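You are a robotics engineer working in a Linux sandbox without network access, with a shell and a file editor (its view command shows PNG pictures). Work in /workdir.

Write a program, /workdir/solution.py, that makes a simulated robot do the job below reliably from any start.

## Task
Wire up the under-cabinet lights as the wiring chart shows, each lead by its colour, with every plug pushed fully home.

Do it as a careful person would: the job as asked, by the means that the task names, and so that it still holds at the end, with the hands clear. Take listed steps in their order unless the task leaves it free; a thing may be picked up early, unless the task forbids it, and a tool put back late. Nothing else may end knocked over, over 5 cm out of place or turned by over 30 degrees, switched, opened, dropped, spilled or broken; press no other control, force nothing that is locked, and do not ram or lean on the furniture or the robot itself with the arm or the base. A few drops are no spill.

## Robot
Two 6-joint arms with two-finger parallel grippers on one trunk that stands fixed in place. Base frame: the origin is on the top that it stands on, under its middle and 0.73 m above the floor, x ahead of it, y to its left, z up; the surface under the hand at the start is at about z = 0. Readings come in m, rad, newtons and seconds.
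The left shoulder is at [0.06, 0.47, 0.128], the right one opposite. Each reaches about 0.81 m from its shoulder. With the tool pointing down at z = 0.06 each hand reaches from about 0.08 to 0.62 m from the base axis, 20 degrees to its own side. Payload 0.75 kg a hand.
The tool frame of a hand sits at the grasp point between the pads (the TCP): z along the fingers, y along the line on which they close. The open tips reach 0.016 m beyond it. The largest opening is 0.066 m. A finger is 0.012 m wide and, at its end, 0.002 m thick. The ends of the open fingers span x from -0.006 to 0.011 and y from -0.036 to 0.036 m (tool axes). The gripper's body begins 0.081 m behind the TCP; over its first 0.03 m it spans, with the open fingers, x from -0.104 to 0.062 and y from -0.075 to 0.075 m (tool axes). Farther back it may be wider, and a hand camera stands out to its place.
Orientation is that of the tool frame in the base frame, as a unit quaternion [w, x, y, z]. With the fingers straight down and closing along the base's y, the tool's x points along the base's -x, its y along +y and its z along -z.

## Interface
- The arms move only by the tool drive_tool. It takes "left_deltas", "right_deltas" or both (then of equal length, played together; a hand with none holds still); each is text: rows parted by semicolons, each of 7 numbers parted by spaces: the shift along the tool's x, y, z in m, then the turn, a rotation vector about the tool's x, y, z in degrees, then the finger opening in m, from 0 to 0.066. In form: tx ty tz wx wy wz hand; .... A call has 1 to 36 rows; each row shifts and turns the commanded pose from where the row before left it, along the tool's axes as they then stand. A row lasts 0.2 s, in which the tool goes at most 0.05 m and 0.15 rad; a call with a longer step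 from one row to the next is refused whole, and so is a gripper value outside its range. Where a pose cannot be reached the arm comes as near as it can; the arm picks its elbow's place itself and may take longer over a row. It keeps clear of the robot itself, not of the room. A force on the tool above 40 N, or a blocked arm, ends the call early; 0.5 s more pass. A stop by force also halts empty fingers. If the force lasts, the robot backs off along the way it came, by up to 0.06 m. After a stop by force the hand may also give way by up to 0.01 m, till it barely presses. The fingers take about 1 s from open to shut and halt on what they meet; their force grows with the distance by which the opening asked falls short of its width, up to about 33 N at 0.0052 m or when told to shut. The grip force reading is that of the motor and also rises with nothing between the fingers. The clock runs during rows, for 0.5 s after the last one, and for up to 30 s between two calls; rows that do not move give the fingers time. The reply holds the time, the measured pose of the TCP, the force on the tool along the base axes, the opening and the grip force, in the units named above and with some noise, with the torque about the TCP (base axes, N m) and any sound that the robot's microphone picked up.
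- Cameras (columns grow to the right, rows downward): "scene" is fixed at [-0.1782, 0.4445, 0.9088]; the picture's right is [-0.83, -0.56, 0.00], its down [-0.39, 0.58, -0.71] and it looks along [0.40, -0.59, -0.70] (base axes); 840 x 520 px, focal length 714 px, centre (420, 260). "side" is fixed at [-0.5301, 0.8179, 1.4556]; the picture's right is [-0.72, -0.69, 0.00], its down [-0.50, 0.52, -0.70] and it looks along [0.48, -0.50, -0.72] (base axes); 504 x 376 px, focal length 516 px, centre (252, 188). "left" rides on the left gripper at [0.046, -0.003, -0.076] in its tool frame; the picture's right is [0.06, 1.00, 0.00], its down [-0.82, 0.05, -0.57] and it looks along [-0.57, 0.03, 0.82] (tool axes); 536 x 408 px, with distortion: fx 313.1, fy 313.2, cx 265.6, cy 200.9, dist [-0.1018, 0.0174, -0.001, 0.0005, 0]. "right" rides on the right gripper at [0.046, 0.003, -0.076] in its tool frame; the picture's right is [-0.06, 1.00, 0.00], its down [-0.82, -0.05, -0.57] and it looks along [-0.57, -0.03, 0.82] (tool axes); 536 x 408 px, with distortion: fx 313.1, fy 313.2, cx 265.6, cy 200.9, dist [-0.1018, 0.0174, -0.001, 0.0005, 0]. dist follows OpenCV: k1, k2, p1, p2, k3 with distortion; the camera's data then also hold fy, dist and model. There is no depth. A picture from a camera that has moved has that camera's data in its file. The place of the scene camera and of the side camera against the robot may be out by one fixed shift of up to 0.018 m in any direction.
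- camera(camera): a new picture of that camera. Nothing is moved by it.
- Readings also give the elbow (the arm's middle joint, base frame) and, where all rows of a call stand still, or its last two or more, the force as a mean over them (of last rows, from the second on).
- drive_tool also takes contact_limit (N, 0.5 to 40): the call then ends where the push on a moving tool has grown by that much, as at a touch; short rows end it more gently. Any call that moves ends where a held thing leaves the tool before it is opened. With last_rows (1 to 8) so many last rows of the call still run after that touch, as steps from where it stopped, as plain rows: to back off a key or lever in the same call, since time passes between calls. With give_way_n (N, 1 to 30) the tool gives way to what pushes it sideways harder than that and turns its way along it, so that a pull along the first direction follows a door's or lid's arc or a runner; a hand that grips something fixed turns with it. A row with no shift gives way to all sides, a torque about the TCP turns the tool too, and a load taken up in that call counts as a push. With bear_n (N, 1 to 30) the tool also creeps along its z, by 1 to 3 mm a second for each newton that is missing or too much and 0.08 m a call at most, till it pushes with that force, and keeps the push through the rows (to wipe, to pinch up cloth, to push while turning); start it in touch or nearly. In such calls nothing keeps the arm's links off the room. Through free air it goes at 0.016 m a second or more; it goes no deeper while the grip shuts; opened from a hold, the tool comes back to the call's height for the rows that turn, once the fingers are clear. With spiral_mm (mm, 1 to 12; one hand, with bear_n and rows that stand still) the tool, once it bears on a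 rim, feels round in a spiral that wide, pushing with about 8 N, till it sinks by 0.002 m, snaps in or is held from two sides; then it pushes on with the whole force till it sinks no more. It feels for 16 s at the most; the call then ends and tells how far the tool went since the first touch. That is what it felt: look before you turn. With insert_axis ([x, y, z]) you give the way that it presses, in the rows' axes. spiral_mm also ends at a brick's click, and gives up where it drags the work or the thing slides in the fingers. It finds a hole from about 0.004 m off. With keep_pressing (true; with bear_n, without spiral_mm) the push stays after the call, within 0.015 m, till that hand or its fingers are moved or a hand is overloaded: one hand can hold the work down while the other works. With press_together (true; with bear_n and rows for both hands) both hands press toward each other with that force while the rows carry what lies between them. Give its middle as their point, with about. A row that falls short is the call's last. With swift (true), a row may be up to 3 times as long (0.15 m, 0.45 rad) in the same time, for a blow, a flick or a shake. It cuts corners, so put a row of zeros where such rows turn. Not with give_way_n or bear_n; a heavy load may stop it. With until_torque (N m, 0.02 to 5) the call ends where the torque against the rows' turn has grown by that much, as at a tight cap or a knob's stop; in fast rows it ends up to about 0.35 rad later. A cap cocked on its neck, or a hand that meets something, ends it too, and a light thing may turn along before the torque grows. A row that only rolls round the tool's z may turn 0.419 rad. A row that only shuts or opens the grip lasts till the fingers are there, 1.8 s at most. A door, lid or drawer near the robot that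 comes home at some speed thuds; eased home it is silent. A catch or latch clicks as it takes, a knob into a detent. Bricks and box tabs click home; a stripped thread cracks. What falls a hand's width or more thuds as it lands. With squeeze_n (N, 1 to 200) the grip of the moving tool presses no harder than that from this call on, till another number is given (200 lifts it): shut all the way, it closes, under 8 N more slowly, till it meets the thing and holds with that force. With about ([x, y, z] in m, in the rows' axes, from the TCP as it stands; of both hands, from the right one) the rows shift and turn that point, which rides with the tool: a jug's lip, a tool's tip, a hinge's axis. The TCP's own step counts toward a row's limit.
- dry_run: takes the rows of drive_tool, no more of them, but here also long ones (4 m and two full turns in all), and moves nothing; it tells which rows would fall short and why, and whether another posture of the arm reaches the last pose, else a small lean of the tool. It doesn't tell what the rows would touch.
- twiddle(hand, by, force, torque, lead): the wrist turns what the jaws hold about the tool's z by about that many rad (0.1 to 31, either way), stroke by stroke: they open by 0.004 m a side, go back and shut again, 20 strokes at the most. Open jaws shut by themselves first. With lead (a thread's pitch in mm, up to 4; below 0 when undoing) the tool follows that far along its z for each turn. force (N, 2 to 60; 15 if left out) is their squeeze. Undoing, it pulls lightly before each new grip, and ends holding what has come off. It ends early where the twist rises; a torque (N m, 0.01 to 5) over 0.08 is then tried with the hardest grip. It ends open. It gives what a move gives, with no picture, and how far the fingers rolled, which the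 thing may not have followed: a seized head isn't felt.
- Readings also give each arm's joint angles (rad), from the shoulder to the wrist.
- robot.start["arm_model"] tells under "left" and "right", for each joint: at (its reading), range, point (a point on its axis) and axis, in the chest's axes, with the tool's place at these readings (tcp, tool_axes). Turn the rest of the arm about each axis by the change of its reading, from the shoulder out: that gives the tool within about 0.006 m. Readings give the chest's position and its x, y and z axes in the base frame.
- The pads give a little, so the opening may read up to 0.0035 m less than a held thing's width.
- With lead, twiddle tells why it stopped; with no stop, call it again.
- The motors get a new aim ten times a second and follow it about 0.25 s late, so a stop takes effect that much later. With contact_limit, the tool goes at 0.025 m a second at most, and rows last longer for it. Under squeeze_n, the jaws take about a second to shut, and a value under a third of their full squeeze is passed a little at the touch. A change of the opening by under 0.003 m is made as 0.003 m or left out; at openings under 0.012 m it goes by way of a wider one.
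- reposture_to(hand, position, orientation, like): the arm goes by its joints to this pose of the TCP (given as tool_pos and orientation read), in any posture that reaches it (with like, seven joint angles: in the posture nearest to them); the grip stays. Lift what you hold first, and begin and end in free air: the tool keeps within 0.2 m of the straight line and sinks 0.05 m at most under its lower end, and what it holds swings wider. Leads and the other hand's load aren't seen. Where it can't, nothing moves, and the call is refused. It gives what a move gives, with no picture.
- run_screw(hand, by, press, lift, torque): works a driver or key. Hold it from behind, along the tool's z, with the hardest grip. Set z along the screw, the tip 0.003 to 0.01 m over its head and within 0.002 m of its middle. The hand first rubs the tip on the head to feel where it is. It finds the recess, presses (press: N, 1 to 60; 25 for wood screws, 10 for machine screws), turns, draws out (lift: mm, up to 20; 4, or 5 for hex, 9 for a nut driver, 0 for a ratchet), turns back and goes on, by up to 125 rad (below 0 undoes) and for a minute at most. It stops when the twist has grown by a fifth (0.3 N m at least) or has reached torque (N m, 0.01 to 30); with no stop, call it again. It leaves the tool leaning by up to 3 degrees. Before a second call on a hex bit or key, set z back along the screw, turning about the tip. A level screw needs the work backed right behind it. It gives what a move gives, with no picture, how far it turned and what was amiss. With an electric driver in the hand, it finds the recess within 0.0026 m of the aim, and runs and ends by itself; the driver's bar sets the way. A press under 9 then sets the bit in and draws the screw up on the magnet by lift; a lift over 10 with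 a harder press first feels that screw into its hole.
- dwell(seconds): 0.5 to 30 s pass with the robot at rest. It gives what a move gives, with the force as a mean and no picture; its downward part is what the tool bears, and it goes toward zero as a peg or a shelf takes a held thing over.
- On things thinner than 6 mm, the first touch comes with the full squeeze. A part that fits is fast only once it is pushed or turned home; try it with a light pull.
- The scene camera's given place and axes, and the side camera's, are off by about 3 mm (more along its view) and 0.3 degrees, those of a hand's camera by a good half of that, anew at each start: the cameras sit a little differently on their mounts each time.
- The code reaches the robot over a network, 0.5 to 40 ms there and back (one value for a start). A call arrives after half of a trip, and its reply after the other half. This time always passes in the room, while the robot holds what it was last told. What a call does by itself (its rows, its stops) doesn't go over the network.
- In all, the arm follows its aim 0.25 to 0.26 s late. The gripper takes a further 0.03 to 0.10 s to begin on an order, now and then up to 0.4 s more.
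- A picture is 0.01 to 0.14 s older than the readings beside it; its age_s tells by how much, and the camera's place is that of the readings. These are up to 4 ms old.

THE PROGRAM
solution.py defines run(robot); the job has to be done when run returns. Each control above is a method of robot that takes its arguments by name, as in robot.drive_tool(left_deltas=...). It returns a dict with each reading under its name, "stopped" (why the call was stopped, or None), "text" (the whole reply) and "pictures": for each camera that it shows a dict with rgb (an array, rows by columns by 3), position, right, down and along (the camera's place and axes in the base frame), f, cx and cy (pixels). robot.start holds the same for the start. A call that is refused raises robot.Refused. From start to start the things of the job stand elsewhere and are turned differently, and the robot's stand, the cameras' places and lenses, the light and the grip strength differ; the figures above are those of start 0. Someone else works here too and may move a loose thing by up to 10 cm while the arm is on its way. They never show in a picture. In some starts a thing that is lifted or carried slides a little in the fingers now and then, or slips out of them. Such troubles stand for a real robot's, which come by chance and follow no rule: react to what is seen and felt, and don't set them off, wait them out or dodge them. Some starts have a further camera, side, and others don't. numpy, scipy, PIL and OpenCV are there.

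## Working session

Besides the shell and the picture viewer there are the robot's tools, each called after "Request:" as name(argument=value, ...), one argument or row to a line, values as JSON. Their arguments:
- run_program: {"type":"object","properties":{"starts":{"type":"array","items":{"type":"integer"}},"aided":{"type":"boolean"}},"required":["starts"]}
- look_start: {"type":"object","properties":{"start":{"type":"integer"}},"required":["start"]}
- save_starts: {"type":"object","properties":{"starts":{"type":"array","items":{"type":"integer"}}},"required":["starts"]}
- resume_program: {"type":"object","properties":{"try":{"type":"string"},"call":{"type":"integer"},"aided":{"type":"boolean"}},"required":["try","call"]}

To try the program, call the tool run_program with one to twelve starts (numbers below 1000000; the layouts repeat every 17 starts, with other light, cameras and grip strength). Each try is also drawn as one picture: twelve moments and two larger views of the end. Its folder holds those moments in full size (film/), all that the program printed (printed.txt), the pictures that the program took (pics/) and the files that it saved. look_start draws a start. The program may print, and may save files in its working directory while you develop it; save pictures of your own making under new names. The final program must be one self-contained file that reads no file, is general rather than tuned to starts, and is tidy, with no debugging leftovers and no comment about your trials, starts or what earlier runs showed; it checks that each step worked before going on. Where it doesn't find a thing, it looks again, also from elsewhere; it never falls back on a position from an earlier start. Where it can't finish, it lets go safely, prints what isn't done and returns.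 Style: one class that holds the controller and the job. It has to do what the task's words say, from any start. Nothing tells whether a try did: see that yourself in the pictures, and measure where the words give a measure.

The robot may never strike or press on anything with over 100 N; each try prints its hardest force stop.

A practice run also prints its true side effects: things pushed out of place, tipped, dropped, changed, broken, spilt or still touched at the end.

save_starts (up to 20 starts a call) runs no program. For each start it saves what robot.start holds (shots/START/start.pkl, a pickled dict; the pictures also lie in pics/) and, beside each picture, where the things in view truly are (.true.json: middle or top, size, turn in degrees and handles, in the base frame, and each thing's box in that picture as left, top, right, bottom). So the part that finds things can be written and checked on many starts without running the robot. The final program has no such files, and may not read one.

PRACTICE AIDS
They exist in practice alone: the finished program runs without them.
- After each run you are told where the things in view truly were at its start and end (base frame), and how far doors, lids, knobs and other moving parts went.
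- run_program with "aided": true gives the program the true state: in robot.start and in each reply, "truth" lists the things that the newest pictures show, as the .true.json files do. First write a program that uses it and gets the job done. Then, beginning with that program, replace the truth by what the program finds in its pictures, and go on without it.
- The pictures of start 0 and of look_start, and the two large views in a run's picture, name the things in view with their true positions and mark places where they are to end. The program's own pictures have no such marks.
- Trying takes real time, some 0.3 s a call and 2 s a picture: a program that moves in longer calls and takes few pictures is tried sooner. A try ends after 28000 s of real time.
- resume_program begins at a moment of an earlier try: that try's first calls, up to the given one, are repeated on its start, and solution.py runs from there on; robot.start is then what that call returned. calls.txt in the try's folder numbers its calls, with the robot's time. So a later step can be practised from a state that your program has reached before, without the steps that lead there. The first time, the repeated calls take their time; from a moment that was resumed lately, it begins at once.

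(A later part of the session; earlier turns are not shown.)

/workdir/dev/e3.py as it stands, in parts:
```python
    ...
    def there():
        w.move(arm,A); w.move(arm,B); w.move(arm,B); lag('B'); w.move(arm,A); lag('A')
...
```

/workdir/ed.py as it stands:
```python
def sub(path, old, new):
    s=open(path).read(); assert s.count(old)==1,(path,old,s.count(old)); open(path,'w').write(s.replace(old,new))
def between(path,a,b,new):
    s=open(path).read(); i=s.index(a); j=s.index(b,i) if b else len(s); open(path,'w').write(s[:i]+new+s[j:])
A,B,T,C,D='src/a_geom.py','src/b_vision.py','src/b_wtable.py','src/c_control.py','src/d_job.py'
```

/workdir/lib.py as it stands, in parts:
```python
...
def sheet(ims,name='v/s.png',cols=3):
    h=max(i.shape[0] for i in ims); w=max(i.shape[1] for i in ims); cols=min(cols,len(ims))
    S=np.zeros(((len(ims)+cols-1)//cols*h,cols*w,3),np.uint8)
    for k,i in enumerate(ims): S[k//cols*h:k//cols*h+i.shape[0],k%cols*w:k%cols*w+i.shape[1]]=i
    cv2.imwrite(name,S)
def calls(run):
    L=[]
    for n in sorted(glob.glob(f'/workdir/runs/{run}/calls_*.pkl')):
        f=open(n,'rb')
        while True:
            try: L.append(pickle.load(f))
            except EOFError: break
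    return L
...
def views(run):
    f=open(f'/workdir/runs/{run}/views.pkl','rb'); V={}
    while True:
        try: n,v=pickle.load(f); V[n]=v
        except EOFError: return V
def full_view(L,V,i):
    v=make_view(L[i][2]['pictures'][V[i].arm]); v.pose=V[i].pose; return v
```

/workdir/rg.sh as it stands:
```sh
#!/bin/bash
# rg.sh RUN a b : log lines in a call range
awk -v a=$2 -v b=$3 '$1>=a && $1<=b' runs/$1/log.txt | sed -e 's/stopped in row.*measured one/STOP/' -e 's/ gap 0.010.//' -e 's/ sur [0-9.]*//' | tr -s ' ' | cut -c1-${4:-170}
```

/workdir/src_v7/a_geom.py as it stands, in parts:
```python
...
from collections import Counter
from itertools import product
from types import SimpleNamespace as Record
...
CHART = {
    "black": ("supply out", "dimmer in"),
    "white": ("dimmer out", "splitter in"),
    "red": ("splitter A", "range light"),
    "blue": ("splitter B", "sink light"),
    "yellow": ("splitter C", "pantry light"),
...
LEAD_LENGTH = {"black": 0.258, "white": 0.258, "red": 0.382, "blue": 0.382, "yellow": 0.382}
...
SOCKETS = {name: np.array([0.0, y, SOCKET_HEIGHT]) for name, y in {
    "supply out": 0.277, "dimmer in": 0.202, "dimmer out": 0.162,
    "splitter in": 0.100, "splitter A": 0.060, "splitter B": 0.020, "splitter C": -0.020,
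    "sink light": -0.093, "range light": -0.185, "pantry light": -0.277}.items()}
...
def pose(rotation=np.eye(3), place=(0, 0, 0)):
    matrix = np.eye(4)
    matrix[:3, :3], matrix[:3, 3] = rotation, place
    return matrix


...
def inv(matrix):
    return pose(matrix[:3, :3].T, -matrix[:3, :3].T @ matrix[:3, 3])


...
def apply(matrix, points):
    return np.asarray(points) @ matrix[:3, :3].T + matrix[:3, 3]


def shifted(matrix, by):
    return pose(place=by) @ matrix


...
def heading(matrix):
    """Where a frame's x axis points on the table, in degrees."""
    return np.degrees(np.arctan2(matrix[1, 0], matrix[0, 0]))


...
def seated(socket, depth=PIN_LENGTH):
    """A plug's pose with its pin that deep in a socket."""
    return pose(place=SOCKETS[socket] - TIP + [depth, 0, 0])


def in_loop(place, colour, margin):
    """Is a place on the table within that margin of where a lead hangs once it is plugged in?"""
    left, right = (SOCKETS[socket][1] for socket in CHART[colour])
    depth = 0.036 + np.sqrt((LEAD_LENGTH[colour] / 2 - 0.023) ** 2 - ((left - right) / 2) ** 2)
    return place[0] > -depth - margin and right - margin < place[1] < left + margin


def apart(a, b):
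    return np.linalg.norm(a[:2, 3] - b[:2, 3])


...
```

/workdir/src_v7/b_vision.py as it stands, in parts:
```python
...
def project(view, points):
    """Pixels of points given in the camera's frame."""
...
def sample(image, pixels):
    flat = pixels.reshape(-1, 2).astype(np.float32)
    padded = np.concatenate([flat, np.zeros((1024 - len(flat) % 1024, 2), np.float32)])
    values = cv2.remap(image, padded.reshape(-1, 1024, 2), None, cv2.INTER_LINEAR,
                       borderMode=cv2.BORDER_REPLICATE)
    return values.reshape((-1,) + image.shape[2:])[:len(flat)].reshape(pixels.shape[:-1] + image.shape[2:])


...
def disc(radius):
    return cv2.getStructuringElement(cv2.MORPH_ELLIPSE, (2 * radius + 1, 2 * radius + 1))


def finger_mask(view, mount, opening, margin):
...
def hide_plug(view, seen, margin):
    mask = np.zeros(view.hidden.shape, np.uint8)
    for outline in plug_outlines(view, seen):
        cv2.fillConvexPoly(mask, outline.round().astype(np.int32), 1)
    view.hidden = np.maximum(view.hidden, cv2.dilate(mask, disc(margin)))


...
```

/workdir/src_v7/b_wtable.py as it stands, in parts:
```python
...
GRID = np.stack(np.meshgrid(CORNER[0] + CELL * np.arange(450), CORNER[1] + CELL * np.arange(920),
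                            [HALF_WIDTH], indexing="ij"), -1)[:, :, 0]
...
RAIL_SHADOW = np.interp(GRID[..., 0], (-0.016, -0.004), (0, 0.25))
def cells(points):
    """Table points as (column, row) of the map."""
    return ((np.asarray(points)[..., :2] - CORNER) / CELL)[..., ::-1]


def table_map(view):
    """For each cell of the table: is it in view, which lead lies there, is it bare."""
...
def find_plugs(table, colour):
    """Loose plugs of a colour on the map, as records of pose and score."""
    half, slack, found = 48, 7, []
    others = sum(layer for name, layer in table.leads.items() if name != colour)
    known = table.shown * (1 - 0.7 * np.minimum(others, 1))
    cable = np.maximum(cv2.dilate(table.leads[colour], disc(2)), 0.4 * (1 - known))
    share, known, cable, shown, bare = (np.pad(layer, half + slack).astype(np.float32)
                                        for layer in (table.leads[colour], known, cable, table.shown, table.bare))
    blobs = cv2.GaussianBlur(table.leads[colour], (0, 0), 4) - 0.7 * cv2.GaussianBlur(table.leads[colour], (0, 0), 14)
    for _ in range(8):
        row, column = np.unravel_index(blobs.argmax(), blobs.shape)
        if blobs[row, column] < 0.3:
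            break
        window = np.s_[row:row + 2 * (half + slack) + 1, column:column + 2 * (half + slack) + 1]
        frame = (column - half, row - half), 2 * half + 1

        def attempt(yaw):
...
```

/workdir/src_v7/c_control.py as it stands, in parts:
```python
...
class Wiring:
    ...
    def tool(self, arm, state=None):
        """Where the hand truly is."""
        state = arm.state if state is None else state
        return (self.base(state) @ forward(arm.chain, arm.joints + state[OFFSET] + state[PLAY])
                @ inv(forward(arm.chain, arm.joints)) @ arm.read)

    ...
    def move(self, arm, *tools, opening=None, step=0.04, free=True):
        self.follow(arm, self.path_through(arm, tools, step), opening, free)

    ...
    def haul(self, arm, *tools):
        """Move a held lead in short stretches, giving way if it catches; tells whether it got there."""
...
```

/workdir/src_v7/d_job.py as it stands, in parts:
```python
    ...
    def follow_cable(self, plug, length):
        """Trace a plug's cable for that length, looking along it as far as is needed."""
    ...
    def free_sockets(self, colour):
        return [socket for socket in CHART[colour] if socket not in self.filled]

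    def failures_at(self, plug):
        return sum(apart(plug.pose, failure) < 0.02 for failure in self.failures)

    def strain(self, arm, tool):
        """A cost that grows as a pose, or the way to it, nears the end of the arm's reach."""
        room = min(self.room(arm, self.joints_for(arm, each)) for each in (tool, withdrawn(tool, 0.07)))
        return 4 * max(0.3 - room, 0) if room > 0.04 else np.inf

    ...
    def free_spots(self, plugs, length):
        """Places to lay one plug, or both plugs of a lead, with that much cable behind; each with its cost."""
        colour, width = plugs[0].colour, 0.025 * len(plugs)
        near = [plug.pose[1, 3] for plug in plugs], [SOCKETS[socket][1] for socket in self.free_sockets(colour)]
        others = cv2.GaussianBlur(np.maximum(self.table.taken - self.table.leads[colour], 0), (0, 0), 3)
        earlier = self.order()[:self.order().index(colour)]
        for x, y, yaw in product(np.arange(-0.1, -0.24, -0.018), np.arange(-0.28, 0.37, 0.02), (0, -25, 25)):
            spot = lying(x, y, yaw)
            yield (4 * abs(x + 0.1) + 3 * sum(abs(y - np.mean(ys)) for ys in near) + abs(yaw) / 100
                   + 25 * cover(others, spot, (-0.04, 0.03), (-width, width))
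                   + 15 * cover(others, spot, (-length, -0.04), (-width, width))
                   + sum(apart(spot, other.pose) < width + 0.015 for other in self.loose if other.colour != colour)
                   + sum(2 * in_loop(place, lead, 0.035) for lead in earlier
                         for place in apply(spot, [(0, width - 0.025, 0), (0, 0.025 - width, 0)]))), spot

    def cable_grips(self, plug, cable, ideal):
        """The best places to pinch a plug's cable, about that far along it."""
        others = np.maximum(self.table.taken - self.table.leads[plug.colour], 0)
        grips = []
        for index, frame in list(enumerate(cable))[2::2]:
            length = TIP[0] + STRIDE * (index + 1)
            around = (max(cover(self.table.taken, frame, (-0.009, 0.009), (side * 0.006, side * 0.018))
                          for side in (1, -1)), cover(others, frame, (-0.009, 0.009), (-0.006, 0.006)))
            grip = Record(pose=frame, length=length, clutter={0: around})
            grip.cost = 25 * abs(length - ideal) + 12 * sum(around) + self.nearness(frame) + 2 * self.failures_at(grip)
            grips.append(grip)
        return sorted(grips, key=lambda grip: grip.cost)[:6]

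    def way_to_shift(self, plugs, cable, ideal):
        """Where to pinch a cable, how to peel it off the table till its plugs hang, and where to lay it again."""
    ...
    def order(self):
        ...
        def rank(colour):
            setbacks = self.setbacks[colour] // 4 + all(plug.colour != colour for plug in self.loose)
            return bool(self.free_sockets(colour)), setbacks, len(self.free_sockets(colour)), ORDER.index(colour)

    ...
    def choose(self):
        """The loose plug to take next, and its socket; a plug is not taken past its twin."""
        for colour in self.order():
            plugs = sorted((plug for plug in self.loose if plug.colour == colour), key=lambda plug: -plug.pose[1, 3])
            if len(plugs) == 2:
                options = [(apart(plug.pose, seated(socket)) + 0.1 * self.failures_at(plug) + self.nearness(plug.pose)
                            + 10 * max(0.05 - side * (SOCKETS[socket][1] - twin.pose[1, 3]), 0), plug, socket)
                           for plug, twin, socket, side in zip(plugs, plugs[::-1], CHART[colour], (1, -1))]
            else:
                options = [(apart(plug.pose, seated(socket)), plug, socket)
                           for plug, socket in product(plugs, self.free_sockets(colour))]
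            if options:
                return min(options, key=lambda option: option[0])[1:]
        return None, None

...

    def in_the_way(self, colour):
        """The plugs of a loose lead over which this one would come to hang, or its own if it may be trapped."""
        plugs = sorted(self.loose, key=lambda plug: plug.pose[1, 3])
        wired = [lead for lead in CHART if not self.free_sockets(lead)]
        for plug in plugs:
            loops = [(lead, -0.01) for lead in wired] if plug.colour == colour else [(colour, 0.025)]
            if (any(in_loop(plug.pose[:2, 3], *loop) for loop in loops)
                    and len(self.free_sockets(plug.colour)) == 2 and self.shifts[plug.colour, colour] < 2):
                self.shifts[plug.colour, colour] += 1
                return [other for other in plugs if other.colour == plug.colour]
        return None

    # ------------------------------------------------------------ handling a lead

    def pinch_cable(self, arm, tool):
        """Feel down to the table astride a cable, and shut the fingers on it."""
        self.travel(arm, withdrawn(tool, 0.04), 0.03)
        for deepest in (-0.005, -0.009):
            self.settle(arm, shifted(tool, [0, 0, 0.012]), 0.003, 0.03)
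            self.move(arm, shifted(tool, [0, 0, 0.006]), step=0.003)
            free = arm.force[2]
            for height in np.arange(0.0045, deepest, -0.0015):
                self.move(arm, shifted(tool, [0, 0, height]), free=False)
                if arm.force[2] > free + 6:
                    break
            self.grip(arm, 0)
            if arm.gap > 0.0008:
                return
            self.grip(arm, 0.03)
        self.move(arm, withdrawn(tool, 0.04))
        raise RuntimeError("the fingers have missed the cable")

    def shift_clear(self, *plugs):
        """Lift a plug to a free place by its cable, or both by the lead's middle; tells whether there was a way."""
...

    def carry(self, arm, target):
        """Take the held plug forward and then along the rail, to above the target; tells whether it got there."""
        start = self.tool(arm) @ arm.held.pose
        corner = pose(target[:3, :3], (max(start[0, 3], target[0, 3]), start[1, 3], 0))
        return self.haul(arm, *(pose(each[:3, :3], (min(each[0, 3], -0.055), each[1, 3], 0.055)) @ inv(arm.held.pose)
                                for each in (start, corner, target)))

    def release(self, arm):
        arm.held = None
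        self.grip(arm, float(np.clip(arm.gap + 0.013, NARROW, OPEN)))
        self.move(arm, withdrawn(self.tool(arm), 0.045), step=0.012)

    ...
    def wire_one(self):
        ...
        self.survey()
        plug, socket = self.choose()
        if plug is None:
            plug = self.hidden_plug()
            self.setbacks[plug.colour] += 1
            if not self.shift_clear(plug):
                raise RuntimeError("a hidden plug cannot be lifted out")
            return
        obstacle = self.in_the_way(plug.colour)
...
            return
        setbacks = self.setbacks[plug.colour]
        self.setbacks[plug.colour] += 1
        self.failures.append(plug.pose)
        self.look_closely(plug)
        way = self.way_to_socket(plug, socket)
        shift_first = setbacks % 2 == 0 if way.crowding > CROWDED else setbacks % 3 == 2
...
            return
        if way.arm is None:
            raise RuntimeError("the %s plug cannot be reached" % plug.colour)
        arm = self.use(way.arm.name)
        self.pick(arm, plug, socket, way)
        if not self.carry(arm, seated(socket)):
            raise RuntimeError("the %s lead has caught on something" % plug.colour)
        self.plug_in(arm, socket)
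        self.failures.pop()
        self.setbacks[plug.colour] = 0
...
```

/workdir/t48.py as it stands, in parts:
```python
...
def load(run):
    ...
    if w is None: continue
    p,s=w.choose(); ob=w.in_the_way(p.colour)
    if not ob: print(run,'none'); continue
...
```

View /workdir/v/m.png

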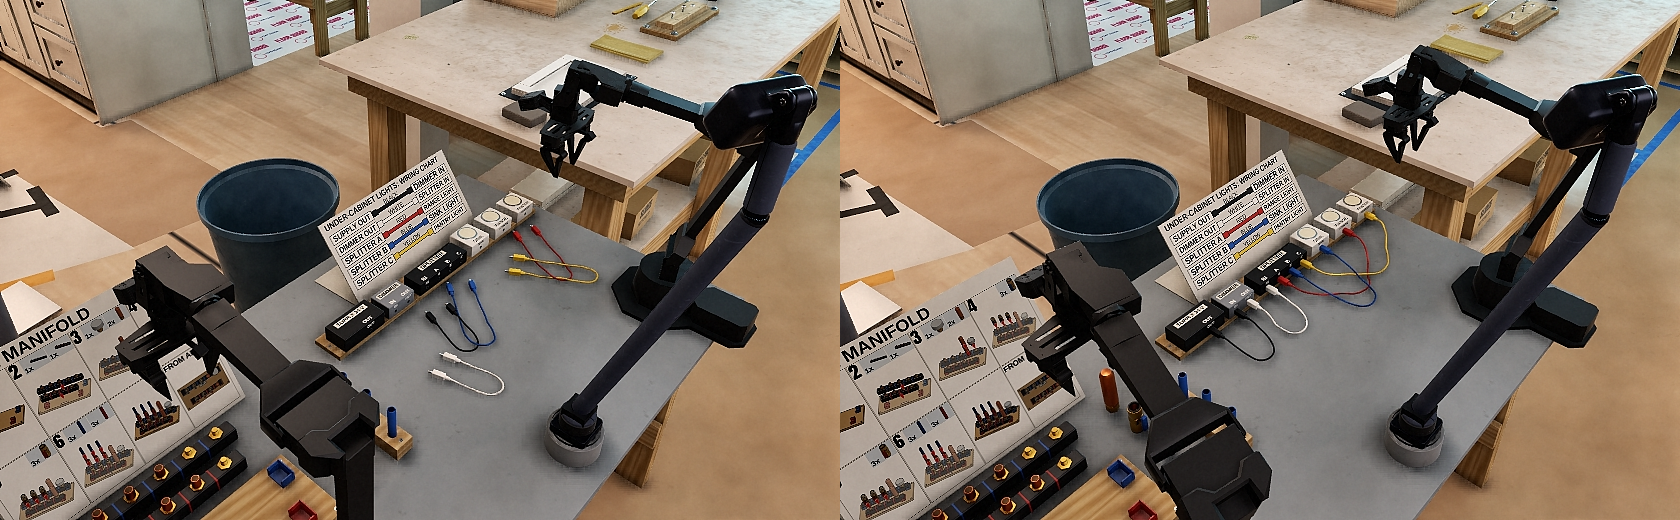

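View /workdir/v/s.png

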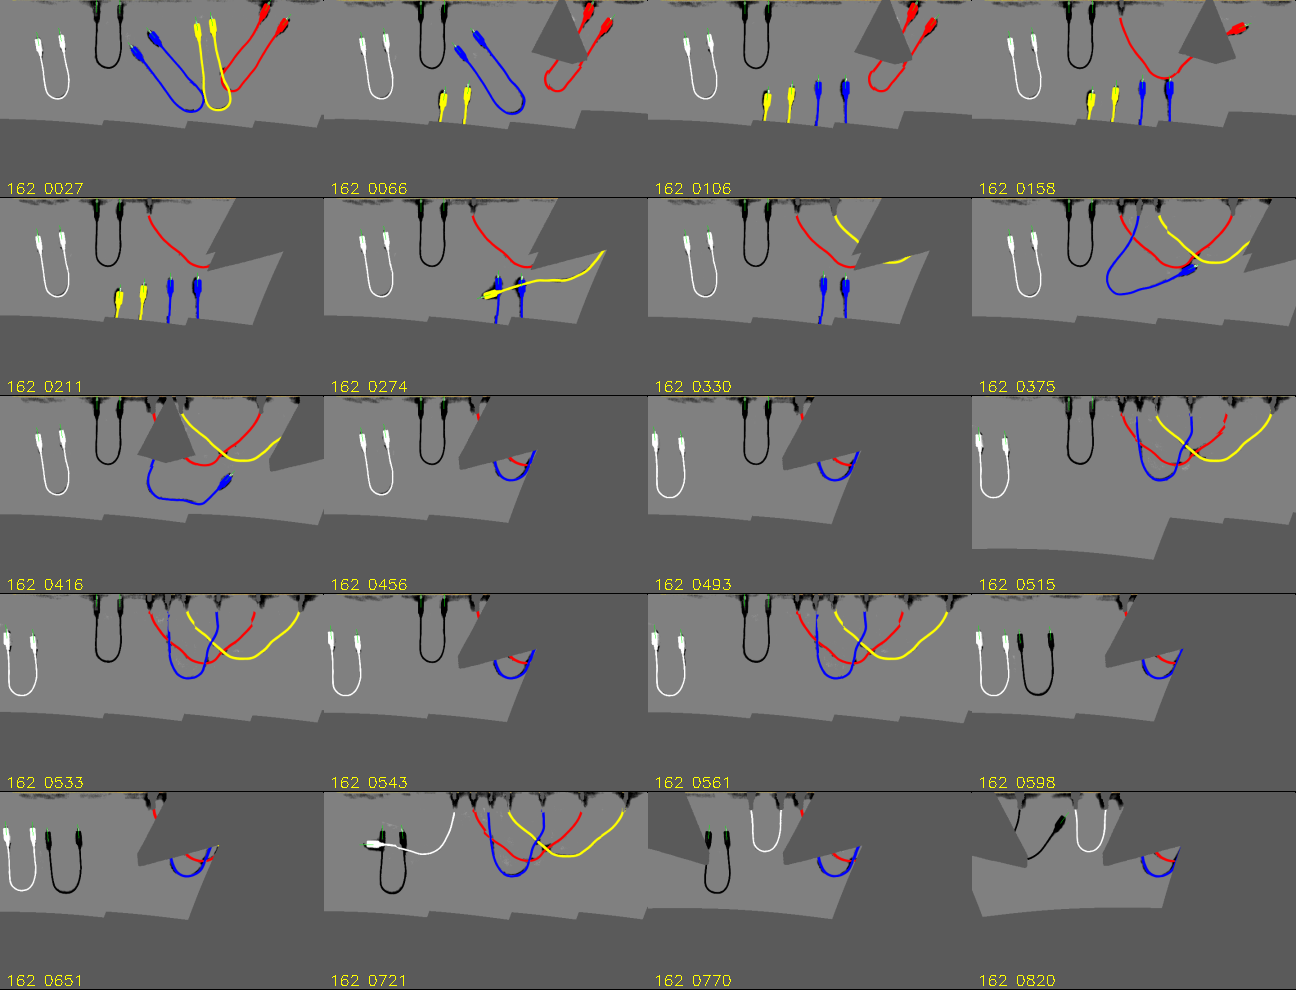

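```bash
cd /workdir && python3 - <<'EOF'
import json,glob,collections
c=collections.Counter()
for f in glob.glob('shots/*/pics/*.true.json')+glob.glob('shots/*/*.true.json'):
    d=json.load(open(f)); d=d if isinstance(d,list) else d.get('things',d)
    for t in d:
        if 'valve' in str(t.get('name')): c[t['name'],tuple(t.get('middle',[]))]+=1
print(c)
EOF
./rg.sh 017_start236 30 56 150; echo; ./rg.sh 017_start162 598 622 170; echo; ./rg.sh 017_start236 645 662 190; echo;  ./rg.sh 017_start159 644 660 190
```

```text
Counter()
31 haul [-244.1 -211.2 47.4] lag [-5.2 -4.0 -12.8 2.5 5.4 -13.6] F [ 1.1 -1.1 -6.3] gap 0.0016
32 haul [-223.6 -199.7 70.8] lag [-1.6 3.4 -6.6 1.8 -3.4 -5.5] F [-5.2 -1.6 -1.9] gap 0.0016
33 haul [-204.0 -187.9 94.4] lag [1.9 0.6 -10.2 1.3 1.5 -1.9] F [-4.7 -2.2 -2.7] gap 0.0016
34 haul [-185.1 -175.2 119.1] lag [0.3 1.9 -13.0 -0.4 4.0 -4.2] F [-4.1 -2.1 -3.1] gap 0.0016
35 haul [-165.5 -164.4 146.3] lag [2.0 3.3 -10.7 0.2 1.2 -3.8] F [-4.7 -3.1 -4.1] gap 0.0016
36 haul [-145.4 -152.0 169.6] lag [3.2 -1.3 -9.9 -0.4 5.7 -5.0] F [-5.2 -2.3 -3.6] gap 0.0016
37 haul [-128.3 -139.2 194.7] lag [-5.0 -0.4 -9.5 3.2 2.2 -8.0] F [-5.7 -1.7 -4. ] gap 0.0016
38 haul [-109.6 -128.8 219.2] lag [-1.3 2.4 -17.0 9.6 6.8 -3.7] F [-6.3 -2.5 -4.4] gap 0.0016
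39 haul [-90.2 -116.9 246.1] lag [-1.2 1.0 -11.5 9.8 1.1 -1.4] F [-6.8 -3.2 -4.7] gap 0.0016
40 haul [-95.7 -105.4 249.1] lag [-1.6 -17.5 5.0 4.2 -4.7 -7.5] F [7.1 1.4 2.9] gap 0.0016
41 haul [-99.2 -98.3 244.8] lag [2.1 -1.9 6.3 -0.6 -1.8 1.4] F [ 1.2 -0.4 1.8] gap 0.0016
42 haul [-103.7 -88.6 247.8] lag [2.4 -22.1 5.0 3.4 -3.0 -3.8] F [6.9 2.3 1.9] gap 0.0016
43 haul [-110.9 -77.3 246.2] lag [-0.2 -3.3 -10.4 5.1 -0.3 -6.7] F [-5.9 -3.3 -4.4] gap 0.0016
44 haul [-114.6 -69.8 250.9] lag [3.8 -21.2 -6.6 -1.2 -1.0 1.7] F [ 0.1 -0.4 -4.7] gap 0.0016
45 haul [-119.3 -59.1 247.9] lag [3.3 -3.3 -7.3 4.5 -0.9 -0.3] F [-6.3 -4.2 -5.6] gap 0.0016
46 haul [-125.3 -49.2 250.3] lag [3.8 -4.1 -6.4 3.8 -3.2 1.9] F [-5.7 -3.9 -5.4] gap 0.0016
47 haul [-129.9 -39.5 250.5] lag [2.3 -5.0 -6.3 3.8 -4.0 -3.7] F [-5.9 -3.9 -4. ] gap 0.0016
47 TOP
49 move r to [-375.4 -43.4 24.0] err [3.7 -0.6 -0.1] F [-0.1 0.4 4.2] gap 0.0016 sag [5.1 -13.2 -2.7 8.3 -1.4 -2.9]
51 move r to [-372.2 -44.3 68.8] err [-0.2 -0.0 1.5] F [ 0.6 0.7 -5.6] gap 0.0236 sag [4.9 -6.5 -4.3 7.7 -0.6 -4.5]
54 move r to [-190.0 30.0 180.0] err [-0.7 1.7 -3.0] F [-4.8 -6. -3.8] gap 0.0659 sag [3.7 -14.2 -1.9 4.6 -3.1 -6.0]
55 RESYNC
56 look r 1 sh 0.84 sup 294 so 6

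598 look r 1 sh 0.86 sup 145 so 2
598 SURVEY bla(-103,214,6)0.84 bla(-109,282,6)0.75 whi(-109,314,6)0.81 whi(-101,373,3)0.74
598 CHOOSE white (-109,314,6) splitter in
599 move r to [-122.0 288.7 106.3] err [4.1 0.5 0.5] F [ -8.2 -14.8 -3. ] gap 0.0660 sag [-0.5 -35.0 35.0 9.6 -23.6 -5.8]
600 look r 1 sh 0.90 sup 102 so 1
600 PLAN white (-108,314,6) right tilt 25 [-4.0 0.0 13.1] cost 0.3 crowd 0.0 0/0 0/1 0/0 0/1 0/0
601 move r to [-130.9 311.6 59.9] err [1.4 1.4 2.2] F [0.4 2.4 3.3] gap 0.0401 sag [0.8 -35.0 35.0 8.1 -24.0 3.2]
602 look r 1 sh 0.65 sup 71 so 1
602 lying (-108,314,6) z 6.2 [-0.2 0.2 0.2] [0.1 1.1 0.0] sh 1.00 sup 148 | [-0.2 0.2 0.2] [0.1 1.1 0.0] sh 1.00 sup 148 | [-0.5 0.3 0.4] [-0.0 1.3 0.0] sh 1.00 sup 148
602 PLAN white (-108,314,6) right tilt 25 [-4.0 0.0 13.1] cost 0.3 crowd 0.0 0/0 0/1 0/0 0/1 0/0
603 move r to [-120.1 313.0 37.6] err [0.6 2.3 2.3] F [ -4.9 -13.1 0.7] gap 0.0240 sag [0.6 -35.0 35.0 7.5 -28.2 9.2]
604 look r 1 sh 0.67 sup 28 so 0
604 lying (-107,314,6) z 6.1 [1.0 -0.2 -0.0] [-0.1 -0.3 -0.2] sh 1.00 sup 145
605 move r to [-119.2 312.9 37.5] err [0.6 2.7 2.6] F [ 3.8 11.9 -2. ] gap 0.0240 sag [0.7 -35.0 35.0 5.8 -29.5 13.7]
606 look r 1 sh 0.67 sup 29 so 0
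606 lying (-108,314,6) z 6.1 [-0.3 0.4 -0.0] [-0.1 0.3 -0.1] sh 1.00 sup 145
607 move r to [-119.4 313.3 37.6] err [1.3 0.5 0.8] F [ 1.1 4.4 -2.7] gap 0.0240 sag [2.1 -34.5 35.0 5.0 -27.0 9.7]
608 look r 1 sh 0.71 sup 26 so 0
608 lying (-107,314,6) z 6.3 [0.2 -0.5 0.2] [-0.5 0.0 0.2] sh 1.00 sup 145
609 move r to [-111.1 313.6 19.5] err [0.8 -0.6 0.0] F [ -3.9 -11.9 2. ] gap 0.0240 sag [3.8 -31.6 30.0 2.6 -23.0 12.9]
611 move r to [-124.3 311.9 51.6] err [-1.3 1.8 -4.7] F [ 3.2 8.6 -2.9] sag [1.8 -35.0 35.0 3.2 -26.1 12.0]
612 look r 0 sh 0.60 sup 10 so 0 held [1.3 -0.2 -0.2] [-0.2 -0.9 0.1] sh 0.83 sup 112
613 haul [-124.7 316.5 63.5] lag [4.8 -53.9 59.4 5.2 -34.8 13.7] F [-1.3 -4.7 -3.6]
614 haul [-125.6 317.5 67.3] lag [3.4 -57.1 43.2 6.4 -18.7 11.6] F [ 1. 0.4 -4.3]
615 haul [-108.5 313.7 70.4] lag [0.8 -40.8 74.7 6.6 -37.1 18.2] F [ -5.5 -16.6 -1.9]
616 haul [-91.9 312.1 69.8] lag [1.5 -61.1 113.1 7.3 -56.2 25.0] F [ -4.7 -16. -0.5]
617 haul [-78.6 310.4 68.0] lag [-0.1 -89.0 166.8 4.1 -78.6 37.4] F [-2.4 -8.6 0.8]
618 TROUBLE in follow the hand cannot get there
620 haul [-76.6 313.7 55.1] lag [-0.4 -47.7 48.9 0.3 -20.2 7.2] F [ 3.8 8.8 -4. ]
621 haul [-78.1 310.2 64.5] lag [0.5 -3.9 -19.3 -2.7 14.6 -5.6] F [ 1.4 4.6 -2.2]
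622 haul [-88.6 313.1 60.4] lag [5.2 0.8 -25.4 -0.1 15.0 -11.0] F [-1.3 -2.7 -1.9]

645 look r 1 sh 0.91 sup 123 so 1
646 move r to [-190.0 -120.0 180.0] err [-1.4 -1.0 1.3] F [6. 4. 1.5] gap 0.0661 sag [2.0 -8.8 -0.3 0.2 -1.7 1.6]
647 look r 1 sh 0.85 sup 111 so 0
648 move r to [-177.8 -271.9 180.0] err [-0.5 -0.7 0.3] F [-5.9 1. -2.6] gap 0.0661 sag [2.6 -12.0 2.3 1.7 -7.3 1.7]
649 look r 1 sh 0.77 sup 71 so 0
650 move r to [-125.6 227.9 177.3] err [0.5 0.6 -5.0] F [ -9.8 -13.9 -6. ] gap 0.0661 sag [2.9 -21.0 9.6 1.1 -13.0 0.4]
651 look r 1 sh 0.90 sup 131 so 1
651 SURVEY whi(-134,259,72)0.81
651 CHOOSE white (-134,259,72) dimmer out
652 move r to [-138.5 250.5 109.6] err [-0.7 1.7 -1.4] F [ -8.2 -15.6 -2.6] gap 0.0661 sag [1.2 -23.4 11.1 1.5 -10.7 -0.5]
653 look r 1 sh 0.86 sup 113 so 1
653 PLAN white (-135,259,75) right tilt 25 [-5.7 0.0 16.6] cost 1.9 crowd 1.4 20/2 17/4 28/0 20/9 34/0
654 move r to [-141.4 235.2 63.4] err [-1.3 -1.1 -0.0] F [-4.8 -8.5 0.5] gap 0.0400 sag [0.8 -19.6 4.1 -0.4 -5.1 2.3]
655 look r 0 sh 0.88 sup 7 so 0
655 lying (-133,256,71) z 7.0 [-3.1 -2.2 1.3] [-1.7 1.9 -3.6] sh 1.00 sup 145 | [-3.1 -2.2 1.3] [-1.7 1.9 -3.6] sh 1.00 sup 145 | [-2.7 -2.3 1.0] [-3.8 2.0 -3.9] sh 1.00 sup 147
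655 PLAN white (-133,256,71) right tilt 25 [-5.7 0.0 16.6] cost 1.9 crowd 1.4 20/2 17/4 28/0 20/9 34/0
656 move r to [-137.7 243.5 42.1] err [-0.0 -1.8 -0.6] F [-5. -9.3 0.4] gap 0.0239 sag [1.3 -18.7 2.2 1.5 -7.4 -1.4]
657 look r 0 sh 0.75 sup 1 so 0
657 lying (-134,255,71) z 7.8 [-0.9 0.0 0.8] [0.9 -0.9 0.1] sh 0.96 sup 136
658 move r to [-135.5 249.9 24.5] err [-1.2 -0.6 -0.3] F [-5. -8.1 2.5] gap 0.0239 sag [1.1 -18.7 2.6 -0.6 -12.0 2.8]
659 TROUBLE in pick the fingers hold more than the white plug
662 move r to [-141.7 233.1 65.6] err [2.2 -0.3 -1.6] F [ 5. 9.9 -3.3] gap 0.0243 sag [2.1 -20.9 2.7 3.9 -8.5 -0.6]

644 look r 1 sh 0.85 sup 117 so 1
645 move r to [-190.0 -120.0 180.0] err [-0.0 0.0 2.1] F [5.1 4.2 1.5] gap 0.0655 sag [2.0 -2.9 -9.8 0.9 10.1 5.1]
646 look r 1 sh 0.84 sup 107 so 0
647 move r to [-170.8 -268.4 180.0] err [-1.3 0.2 -1.5] F [-0.6 0.2 1.7] gap 0.0655 sag [4.6 -4.3 -12.2 -2.7 8.9 9.1]
648 look r 1 sh 0.86 sup 78 so 0
649 move r to [-131.4 213.6 173.9] err [-4.5 -0.4 -2.0] F [ -7.6 -13. -4.3] gap 0.0655 sag [-1.8 -1.7 -19.5 4.1 8.2 0.4]
650 look r 1 sh 0.87 sup 129 so 1
650 SURVEY whi(-136,259,75)0.80
650 CHOOSE white (-136,259,75) dimmer out
651 move r to [-144.1 241.7 108.3] err [-0.1 -0.1 -1.4] F [ -7.6 -15. -3.8] gap 0.0655 sag [-2.4 -2.3 -21.1 5.8 9.4 2.4]
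652 look r 1 sh 0.86 sup 119 so 1
652 PLAN white (-134,259,72) right tilt 25 [-5.7 0.0 16.6] cost 2.3 crowd 1.3 8/4 4/7 16/1 7/10 23/1
653 move r to [-141.6 235.5 63.4] err [0.2 1.6 -1.0] F [-4.4 -8.1 0.7] gap 0.0394 sag [-3.1 -7.0 -14.2 6.8 5.2 2.1]
654 look r 0 sh 0.88 sup 8 so 0
654 lying (-134,259,71) z 7.7 [-0.1 0.4 1.4] [-8.3 1.1 -0.7] sh 0.99 sup 146 | [-0.3 0.4 1.6] [-8.0 1.3 -0.7] sh 0.97 sup 144 | [-0.4 0.4 1.7] [-8.6 1.4 -0.6] sh 1.00 sup 148
654 PLAN white (-134,259,71) right tilt 25 [-5.7 0.0 16.6] cost 2.3 crowd 1.3 8/4 4/7 16/1 7/10 23/1
655 move r to [-138.7 246.1 42.8] err [0.8 -0.9 -1.3] F [-3.9 -9.3 0.7] gap 0.0244 sag [-1.4 -7.3 -16.5 4.2 7.2 3.5]
656 look r 0 sh 1.00 sup 1 so 0
656 lying (-135,258,71) z 7.7 [-0.4 0.1 -0.0] [0.2 -0.4 -0.1] sh 1.00 sup 146
657 move r to [-136.4 253.3 24.4] err [-0.2 1.0 0.9] F [-4.9 -8.1 1.8] gap 0.0244 sag [-1.9 -7.9 -13.5 4.2 5.5 0.8]
658 TROUBLE in pick the fingers hold more than the white plug
```

```bash
cd /workdir && python3 - <<'EOF'
from lib import *
L=calls('017_start236')
for i,e in enumerate(L):
    if isinstance(e[2],dict) and e[2].get('stopped'): print(i,e[0],str(e[1])[:200],e[2]['stopped'],e[2]['right_force'])
import json
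f=glob.glob('shots/*/*/*.true.json')+glob.glob('shots/*/*.true.json'); print(len(f),f[:1]); print(open(f[0]).read()[:400])
EOF
./rg.sh 017_start236 18 31 150; grep -l "0.389" shots/*/*/*.true.json | head -3
```

```text
30 drive_tool {'right_deltas': '0.000000 0.000000 0.000000 0.000000 0.000000 0.000000 0.000000;0.000000 0.000000 0.000000 0.000000 0.000000 0.000000 0.000000'} stopped in row 1 (right hand): the force on the tool passed its limit at 41 N (the readings are from after the stop); the commanded pose is now the measured one [0.8, 0.4, 0.5]
68 ['shots/3/pics/000_side.true.json']
{"time_s": 0.0, "things": [{"name": "black lead", "centre": [0.325, 0.018, 0.003], "corners": [[0.381, -0.007, 0.006], [0.38, 0.045, 0.006], [0.287, 0.038, 0.002], [0.286, 0.002, 0.002]], "top_z": 0.006, "box": [256, 195, 288, 220]}, {"name": "black plug", "centre": [0.401, 0.045, 0.006], "size": [0.012, 0.012, 0.046], "yaw": -89.0, "tilt": 90, "foot_top_z": [0.0, 0.012], "box": [287, 214, 298, 22
18 move r to [-196.8 -141.9 130.0] err [-0.8 0.8 3.0] F [ 6.2 2.6 -0.1] gap 0.0661 sag [-4.8 -10.5 1.1 6.8 0.9 -2.7]
19 look r 1 sh 0.83 sup 231 so 4
21 DRAW yellow (-78,-141,27) cable 243 ideal 191 [-241.3 -211.0 16.0] -> [-375.4 -43.4 16.0] right tilt 0 [3.4 1.6 10.0] cost 0.7 crowd 0.0
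22 move r to [-241.3 -211.0 56.0] err [1.4 -0.4 -0.0] F [ 0.2 -0.1 3.8] gap 0.0301 sag [-0.9 -9.3 0.3 5.3 5.9 -0.7]
23 move r to [-241.3 -211.0 28.0] err [0.7 0.6 -0.4] F [ 0.7 -0.6 3.8] gap 0.0301 sag [-3.4 -12.2 1.4 6.1 7.7 -5.9]
24 move r to [-241.3 -211.0 22.0] err [-0.2 0.5 0.1] F [ 0.8 -0.5 3.9] gap 0.0301 sag [-7.7 -12.1 1.6 8.3 6.9 -13.8]
25 move r to [-241.3 -211.0 20.5] err [-0.7 -0.1 -0.5] F [1.1 0.7 5.2] gap 0.0301 sag [-7.7 -12.1 1.6 8.3 6.9 -13.8]
26 move r to [-241.3 -211.0 19.0] err [-0.6 -0.2 -0.3] F [-0.8 -0.4 4.1] gap 0.0301 sag [-7.7 -12.1 1.6 8.3 6.9 -13.8]
27 move r to [-241.3 -211.0 17.5] err [-0.3 -0.3 -0.2] F [0.4 0.6 4.2] gap 0.0301 sag [-7.7 -12.1 1.6 8.3 6.9 -13.8]
28 move r to [-241.3 -211.0 16.0] err [-0.4 -0.8 0.9] F [0.1 1.7 6.6] gap 0.0299 sag [-7.7 -12.1 1.6 8.3 6.9 -13.8]
29 move r to [-241.3 -211.0 14.5] err [-0.3 -0.8 2.3] F [-0.2 0.1 20.9] gap 0.0299 sag [-7.7 -12.1 1.6 8.3 6.9 -13.8]
31 haul [-244.1 -211.2 47.4] lag [-5.2 -4.0 -12.8 2.5 5.4 -13.6] F [ 1.1 -1.1 -6.3] gap 0.0016
shots/1/pics/000_left.true.json
shots/1/pics/000_right.true.json
shots/1/pics/000_scene.true.json
```

```bash
cd /workdir && cat > t49.py <<'EOF'
from lib import *
ims=[]
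for run,idx in (('017_start162',(494,495,496)),('017_start253',None)):
    L=calls(run); V=views(run)
    if idx is None: idx=[i for i in V if 86<=i<=94]
    for i in idx:
        if i not in V: continue
        v=full_view(L,V,i); v.hidden=finger_mask(v,V[i].mount,V[i].gap,3)
        for s in V[i].filled: hide_plug(v,inv(v.pose)@seated(s),2)
        t=table_map(v); P=find_plugs(t,'black')
        print(run,i,[(p.pose[:2,3].round(3).tolist(),round(heading(p.pose)),round(p.score,2)) for p in P])
        if P:
            rgb=sample(v.rgb,project(v,apply(inv(v.pose),GRID)))[...,::-1].astype(np.uint8)
            c=int(cells(P[0].pose[:3,3])[0]); sl=np.s_[300:450,max(c-75,0):c+75]
            im=np.vstack([rgb[sl][::-1,::-1],cv2.cvtColor((255-255*t.leads['black'][sl][::-1,::-1]).astype(np.uint8),cv2.COLOR_GRAY2BGR)])
            ims.append(cv2.resize(im,None,fx=2,fy=2))
sheet(ims,cols=5)
EOF
python3 t49.py
```

```text
017_start162 495 [([-0.029, 0.126], 9, 0.64), ([-0.034, 0.174], -165, np.float32(0.55)), ([-0.014, 0.166], -9, np.float32(0.39))]
017_start253 88 [([-0.066, 0.134], -138, np.float32(0.48)), ([-0.017, 0.079], 9, np.float32(0.64)), ([-0.12, 0.063], -132, 0.41)]
017_start253 90 [([-0.056, 0.147], 54, 0.81), ([-0.017, 0.081], 36, np.float32(0.69))]
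017_start253 92 []
017_start253 94 [([-0.056, 0.146], 54, np.float32(0.69)), ([-0.018, 0.08], 12, 0.68), ([-0.099, 0.083], 39, 0.44)]
```

View /workdir/v/s.png

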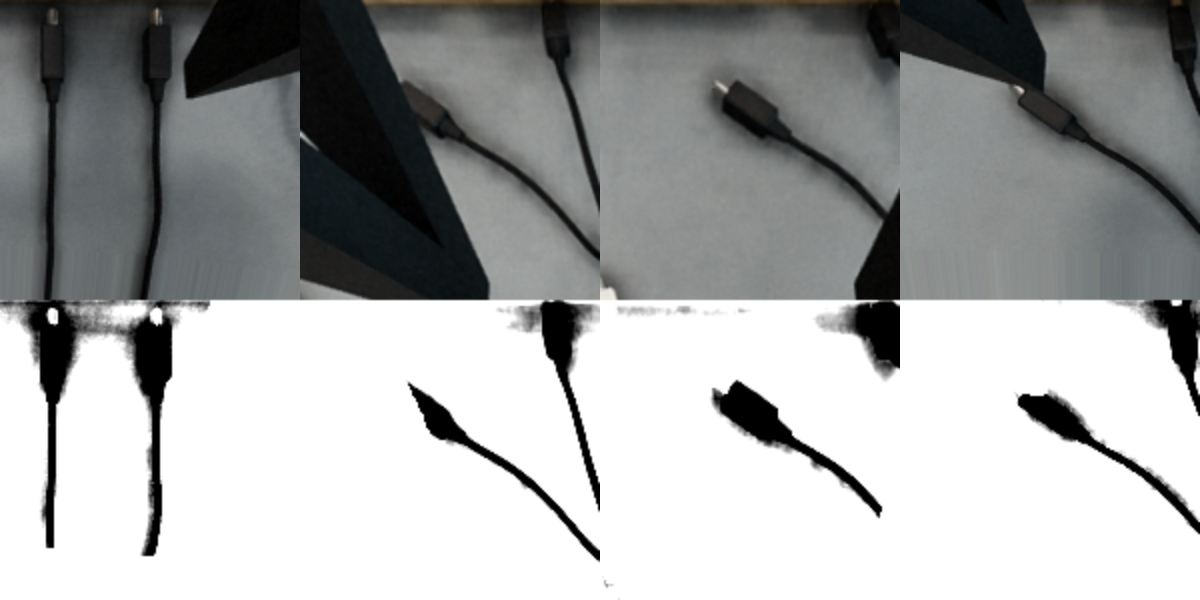

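```bash
cd /workdir && python3 - <<'EOF'
import json,glob,collections
c=collections.Counter()
for f in glob.glob('shots/1/*/*.true.json'):
    for t in json.load(open(f))['things']:
        if 'valve' in t['name']: c[t['name'],tuple(t['centre'])]+=1
print(c)
EOF
cat > t50.py <<'EOF'
# regression: black plug detection near the rail against the truth
from lib import *
from multiprocessing import Pool
def job(run):
    out=[]; L=calls(run); V=views(run)
    for i,e in V.items():
        if e.held or e.gap<0.06 or abs(e.tool[2,2])<0.7 or e.tool[2,3]<0.09 or i>=len(L): continue
        T=[t for t in L[i][2].get('truth',[]) if t['name']=='black plug' and t['centre'][2]<0.012] if not isinstance(L[i][2].get('truth'),dict) else [t for t in L[i][2]['truth']['things'] if t['name']=='black plug' and t['centre'][2]<0.012]
        T=[(apply(e.base,t['centre']),t['yaw']+90) for t in T]; T=[t for t in T if t[0][0]>-0.06]
        if not T: continue
        v=full_view(L,V,i); v.hidden=finger_mask(v,e.mount,e.gap,3)
        for s in e.filled: hide_plug(v,inv(v.pose)@seated(s),2)
        t=table_map(v); P=find_plugs(t,'black')
        for c,yaw in T:
            r,k=cells(c)[::-1].round().astype(int)
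            if not t.shown[max(r-20,0):r+14,k-12:k+12].all(): continue
            near=[p for p in P if np.linalg.norm(p.pose[:2,3]-c[:2])<0.022 and p.score>0.45]
            p=max(near,key=lambda p:p.score) if near else None
            out.append((c[0],*( (np.linalg.norm(p.pose[:2,3]-c[:2]),abs((heading(p.pose)-yaw+180)%360-180),p.score) if p else (np.nan,)*3)))
    return out
if __name__=='__main__':
    runs=[r.split('/')[-1] for r in sorted(glob.glob('runs/017_*')+glob.glob('runs/015_*')+glob.glob('runs/013_*'))]
    R=np.array(sum(Pool(os.cpu_count()).map(job,runs),[]))
    for lo,hi in ((-.06,-.04),(-.04,-.024),(-.024,0)):
        r=R[(R[:,0]>lo)&(R[:,0]<=hi)]
        print(lo,hi,'n',len(r),'missed',np.isnan(r[:,1]).sum(),'flipped',(r[:,2]>90).sum(),'>15deg',(r[:,2]>15).sum(),'score %.2f'%np.nanmean(r[:,3]),'err %.1f'%(1e3*np.nanmean(r[:,1])))
EOF
nproc; time OMP_NUM_THREADS=1 python3 t50.py
```

```text
Counter()
2
-0.06 -0.04 n 158 missed 0 flipped 0 >15deg 3 score 0.83 err 7.8
-0.04 -0.024 n 33 missed 1 flipped 7 >15deg 9 score 0.68 err 13.0
-0.024 0 n 95 missed 4 flipped 13 >15deg 27 score 0.66 err 10.5
real	4m33.351s
user	8m6.310s
sys	0m4.826s
```

```bash
cd /workdir && python3 - <<'EOF'
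from lib import *
import collections
for run in ('017_start202','017_start219'):
    c=collections.defaultdict(list)
    for i,e in enumerate(calls(run)):
        t=e[2].get('truth',[]) if isinstance(e[2],dict) else []
        for x in (t['things'] if isinstance(t,dict) else t):
            if 'valve' in x['name']: c[x['name'],tuple(x.get('centre',[]))].append(i)
    print(run,{k:(v[0],v[-1],len(v)) for k,v in c.items()})
EOF
grep -n "RAIL_SHADOW" src/*.py; grep -n "def shift_clear" -A22 src/d_job.py | head -30
```

```text
017_start202 {('blue handled valve', (0.389, 0.298, 0.03)): (1, 788, 38), ('blue handled valve', (0.314, 0.3, 0.03)): (14, 699, 209)}
017_start219 {('blue handled valve', (0.314, 0.3, 0.03)): (1, 724, 226)}
src/b_wtable.py:13:RAIL_SHADOW = np.interp(GRID[..., 0], (-0.016, -0.004), (0, 0.25))
src/b_wtable.py:40:             "black": np.minimum((0.65 - RAIL_SHADOW - most) / 0.22, (0.22 - most + least) / 0.1)}
220:    def shift_clear(self, *plugs):
221-        """Lift a plug to a free place by its cable, or both by the lead's middle; tells whether there was a way."""
222-        ideal = LEAD_LENGTH[plugs[0].colour] / 2 if len(plugs) == 2 else 0.06
223-        way = self.way_to_shift(plugs, self.follow_cable(plugs[0], ideal + 0.05), ideal)
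224-        if way is None:
225-            return False
226-        arm = self.use(way.arm.name)
227-        self.failures.append(way.start)
228-        self.pinch_cable(arm, way.start)
229-        end = way.start
230-        if self.haul(arm, *way.up):
231-            self.failures.pop()
232-            end = way.end
233-        self.move(arm, shifted(end, [0, 0, 0.03]), shifted(end, [0, 0, 0.008]), step=0.016)
234-        self.release(arm)
235-        self.grip(arm, OPEN)
236-        return True
237-
238-    def measure_lying(self, arm, plug, first):
239-        """Correct a loose plug's pose from a new picture; at first it may be far off, or propped up."""
240-        view = self.look(arm)
241-        seen = inv(view.pose) @ plug.pose
242-        result = fit_plug(view, seen, plug.colour, LYING_SPREAD, (8, 4, 2))
```

```bash
cd /workdir && python3 - <<'EOF'
from ed import *
sub(T,'RAIL_SHADOW = np.interp(GRID[..., 0], (-0.016, -0.004), (0, 0.25))','RAIL_SHADOW = np.interp(GRID[..., 0], (-0.016, -0.004), (0, 1))')
sub(T,'(0.65 - RAIL_SHADOW - most)','(0.65 - 0.25 * RAIL_SHADOW - most)')
sub(T,'''    cable = np.maximum(cv2.dilate(table.leads[colour], disc(2)), 0.4 * (1 - known))
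''','''    cable = np.maximum(cv2.dilate(table.leads[colour], disc(2)), 0.4 * (1 - known))
    if colour == "black":
        cable = cable * (1 - RAIL_SHADOW)
''')
sub(D,'3 * sum(abs(y - np.mean(ys)) for ys in near) + abs(yaw) / 100','2 * abs(y - here) + 4 * abs(y - bound_for) + abs(yaw) / 100')
sub(D,'''        near = [plug.pose[1, 3] for plug in plugs], [SOCKETS[socket][1] for socket in self.free_sockets(colour)]
''','''        here = np.mean([plug.pose[1, 3] for plug in plugs])
        bound_for = np.mean([SOCKETS[socket][1] for socket in self.free_sockets(colour)])
''')
sub(D,'''            grips.append(grip)
        return sorted''','''            if abs(length - ideal) < 0.05:
                grips.append(grip)
        return sorted''')
sub(D,'''        way = self.way_to_shift(plugs, self.follow_cable(plugs[0], ideal + 0.05), ideal)
        if way is None:
            return False
''','''        ways = (self.way_to_shift(ends, self.follow_cable(ends[0], ideal + 0.05), ideal) for ends in permutations(plugs))
        way = next(filter(None, ways), None)
        if way is None:
            return False
''')
sub(A,'from itertools import product','from itertools import permutations, product')
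between(D,'    def in_the_way(self','    # ------------------------------------------------------------ handling a lead','''    def in_the_way(self, plug, socket):
        """The colour of a loose lead that has to move before this plug goes in, if there is one.

        That is a lead over which this one would come to hang, or this one, if it is trapped or would be dragged."""
        wired = [lead for lead in CHART if not self.free_sockets(lead)]
        for other in sorted(self.loose, key=lambda other: (other.colour == plug.colour, other.pose[1, 3])):
            if other.colour != plug.colour:
                must_move = in_loop(other.pose[:2, 3], plug.colour, 0.025)
            else:
                must_move = (any(in_loop(other.pose[:2, 3], lead, -0.01) for lead in wired)
                             or other is not plug and apart(other.pose, seated(socket)) > LEAD_LENGTH[plug.colour])
            if must_move and len(self.free_sockets(other.colour)) == 2 and self.shifts[other.colour, plug.colour] < 2:
                self.shifts[other.colour, plug.colour] += 1
                return other.colour
        return None

''')
sub(D,'''    def failures_at(self, plug):''','''    def loose_plugs(self, colour):
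        """The loose plugs of a lead that are known, the left one first."""
        return sorted((plug for plug in self.loose if plug.colour == colour), key=lambda plug: -plug.pose[1, 3])

    def failures_at(self, plug):''')
sub(D,'''            plugs = sorted((plug for plug in self.loose if plug.colour == colour), key=lambda plug: -plug.pose[1, 3])
''','''            plugs = self.loose_plugs(colour)
''')
sub(D,'all(plug.colour != colour for plug in self.loose)','(not self.loose_plugs(colour))')
sub(D,'''        obstacle = self.in_the_way(plug.colour)
        if obstacle and self.shift_clear(*obstacle):
''','''        obstacle = self.in_the_way(plug, socket)
        if obstacle and self.shift_clear(*self.loose_plugs(obstacle)):
''')
sub(D,'''        if (shift_first or way.arm is None) and self.shift_clear(plug):
            return
''','''        if shift_first or way.arm is None:
            plugs = self.loose_plugs(plug.colour)
            if len(plugs) == 2 and self.shift_clear(*plugs) or self.shift_clear(plug):
                return
''')
between(D,'    def carry(self','    def release(self','''    def carry(self, arm, target):
        """Take the held plug forward and then along the rail, to above the target; tells whether it got there."""
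        plug = self.tool(arm) @ arm.held.pose
        ahead = pose(target[:3, :3], (max(plug[0, 3], target[0, 3]), plug[1, 3], 0))
        start, corner, end = (pose(each[:3, :3], (min(each[0, 3], -0.055), each[1, 3], 0.055)) @ inv(arm.held.pose)
                              for each in (plug, ahead, target))
        return self.haul(arm, start, *[corner] * (self.strain(arm, corner) == 0), end)

''')
sub(D,'''                if arm.force[2] > free + 6:
                    break
''','''                if arm.force[2] > free + 6:
                    break
            if arm.force[2] > free + 12:
                self.move(arm, shifted(tool, [0, 0, height + 0.001]), free=False)
''')
EOF
sed -i 's/\*\[corner\] \* (self.strain(arm, corner) == 0), end)/*([] if self.strain(arm, corner) else [corner]), end)/' src/d_job.py
sed -i 's/ob=w.in_the_way(p.colour)/ob=w.loose_plugs(w.in_the_way(p,s))/' t48.py; python3 t48.py 017_start202 017_start156 017_start159 017_start165 017_start169 017_start162 | cut -c1-110; OMP_NUM_THREADS=1 python3 t50.py
```

```text
017_start202 yellow right 0.7 [-0.2517 -0.1729  0.0158] [-0.4    -0.0117  0.0158] [([-0.09, -0.12, 0.25], 15),
017_start156 yellow right 0.6 [-0.2333 -0.1947  0.016 ] [-0.3754  0.0366  0.016 ] [([-0.07, -0.12, 0.24], 0), 
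017_start159 yellow right 0.2 [-0.3172 -0.0879  0.016 ] [-0.385  -0.0363  0.016 ] [([-0.14, -0.07, 0.25], 0), 
017_start165 yellow right 0.7 [-0.2508 -0.1486  0.016 ] [-0.3914  0.0834  0.016 ] [([-0.08, -0.15, 0.26], 0), 
017_start169 yellow right 0.0 [-0.2594 -0.0751  0.016 ] [-0.377  -0.0963  0.016 ] [([-0.08, -0.1, 0.24], 0), (
017_start162 yellow right 1.2 [-0.2429 -0.0942  0.0158] [-0.3923  0.0942  0.0158] [([-0.06, -0.07, 0.24], 15),
-0.06 -0.04 n 158 missed 0 flipped 0 >15deg 3 score 0.83 err 7.8
-0.04 -0.024 n 33 missed 1 flipped 7 >15deg 9 score 0.69 err 13.0
-0.024 0 n 95 missed 4 flipped 0 >15deg 14 score 0.70 err 10.2
```

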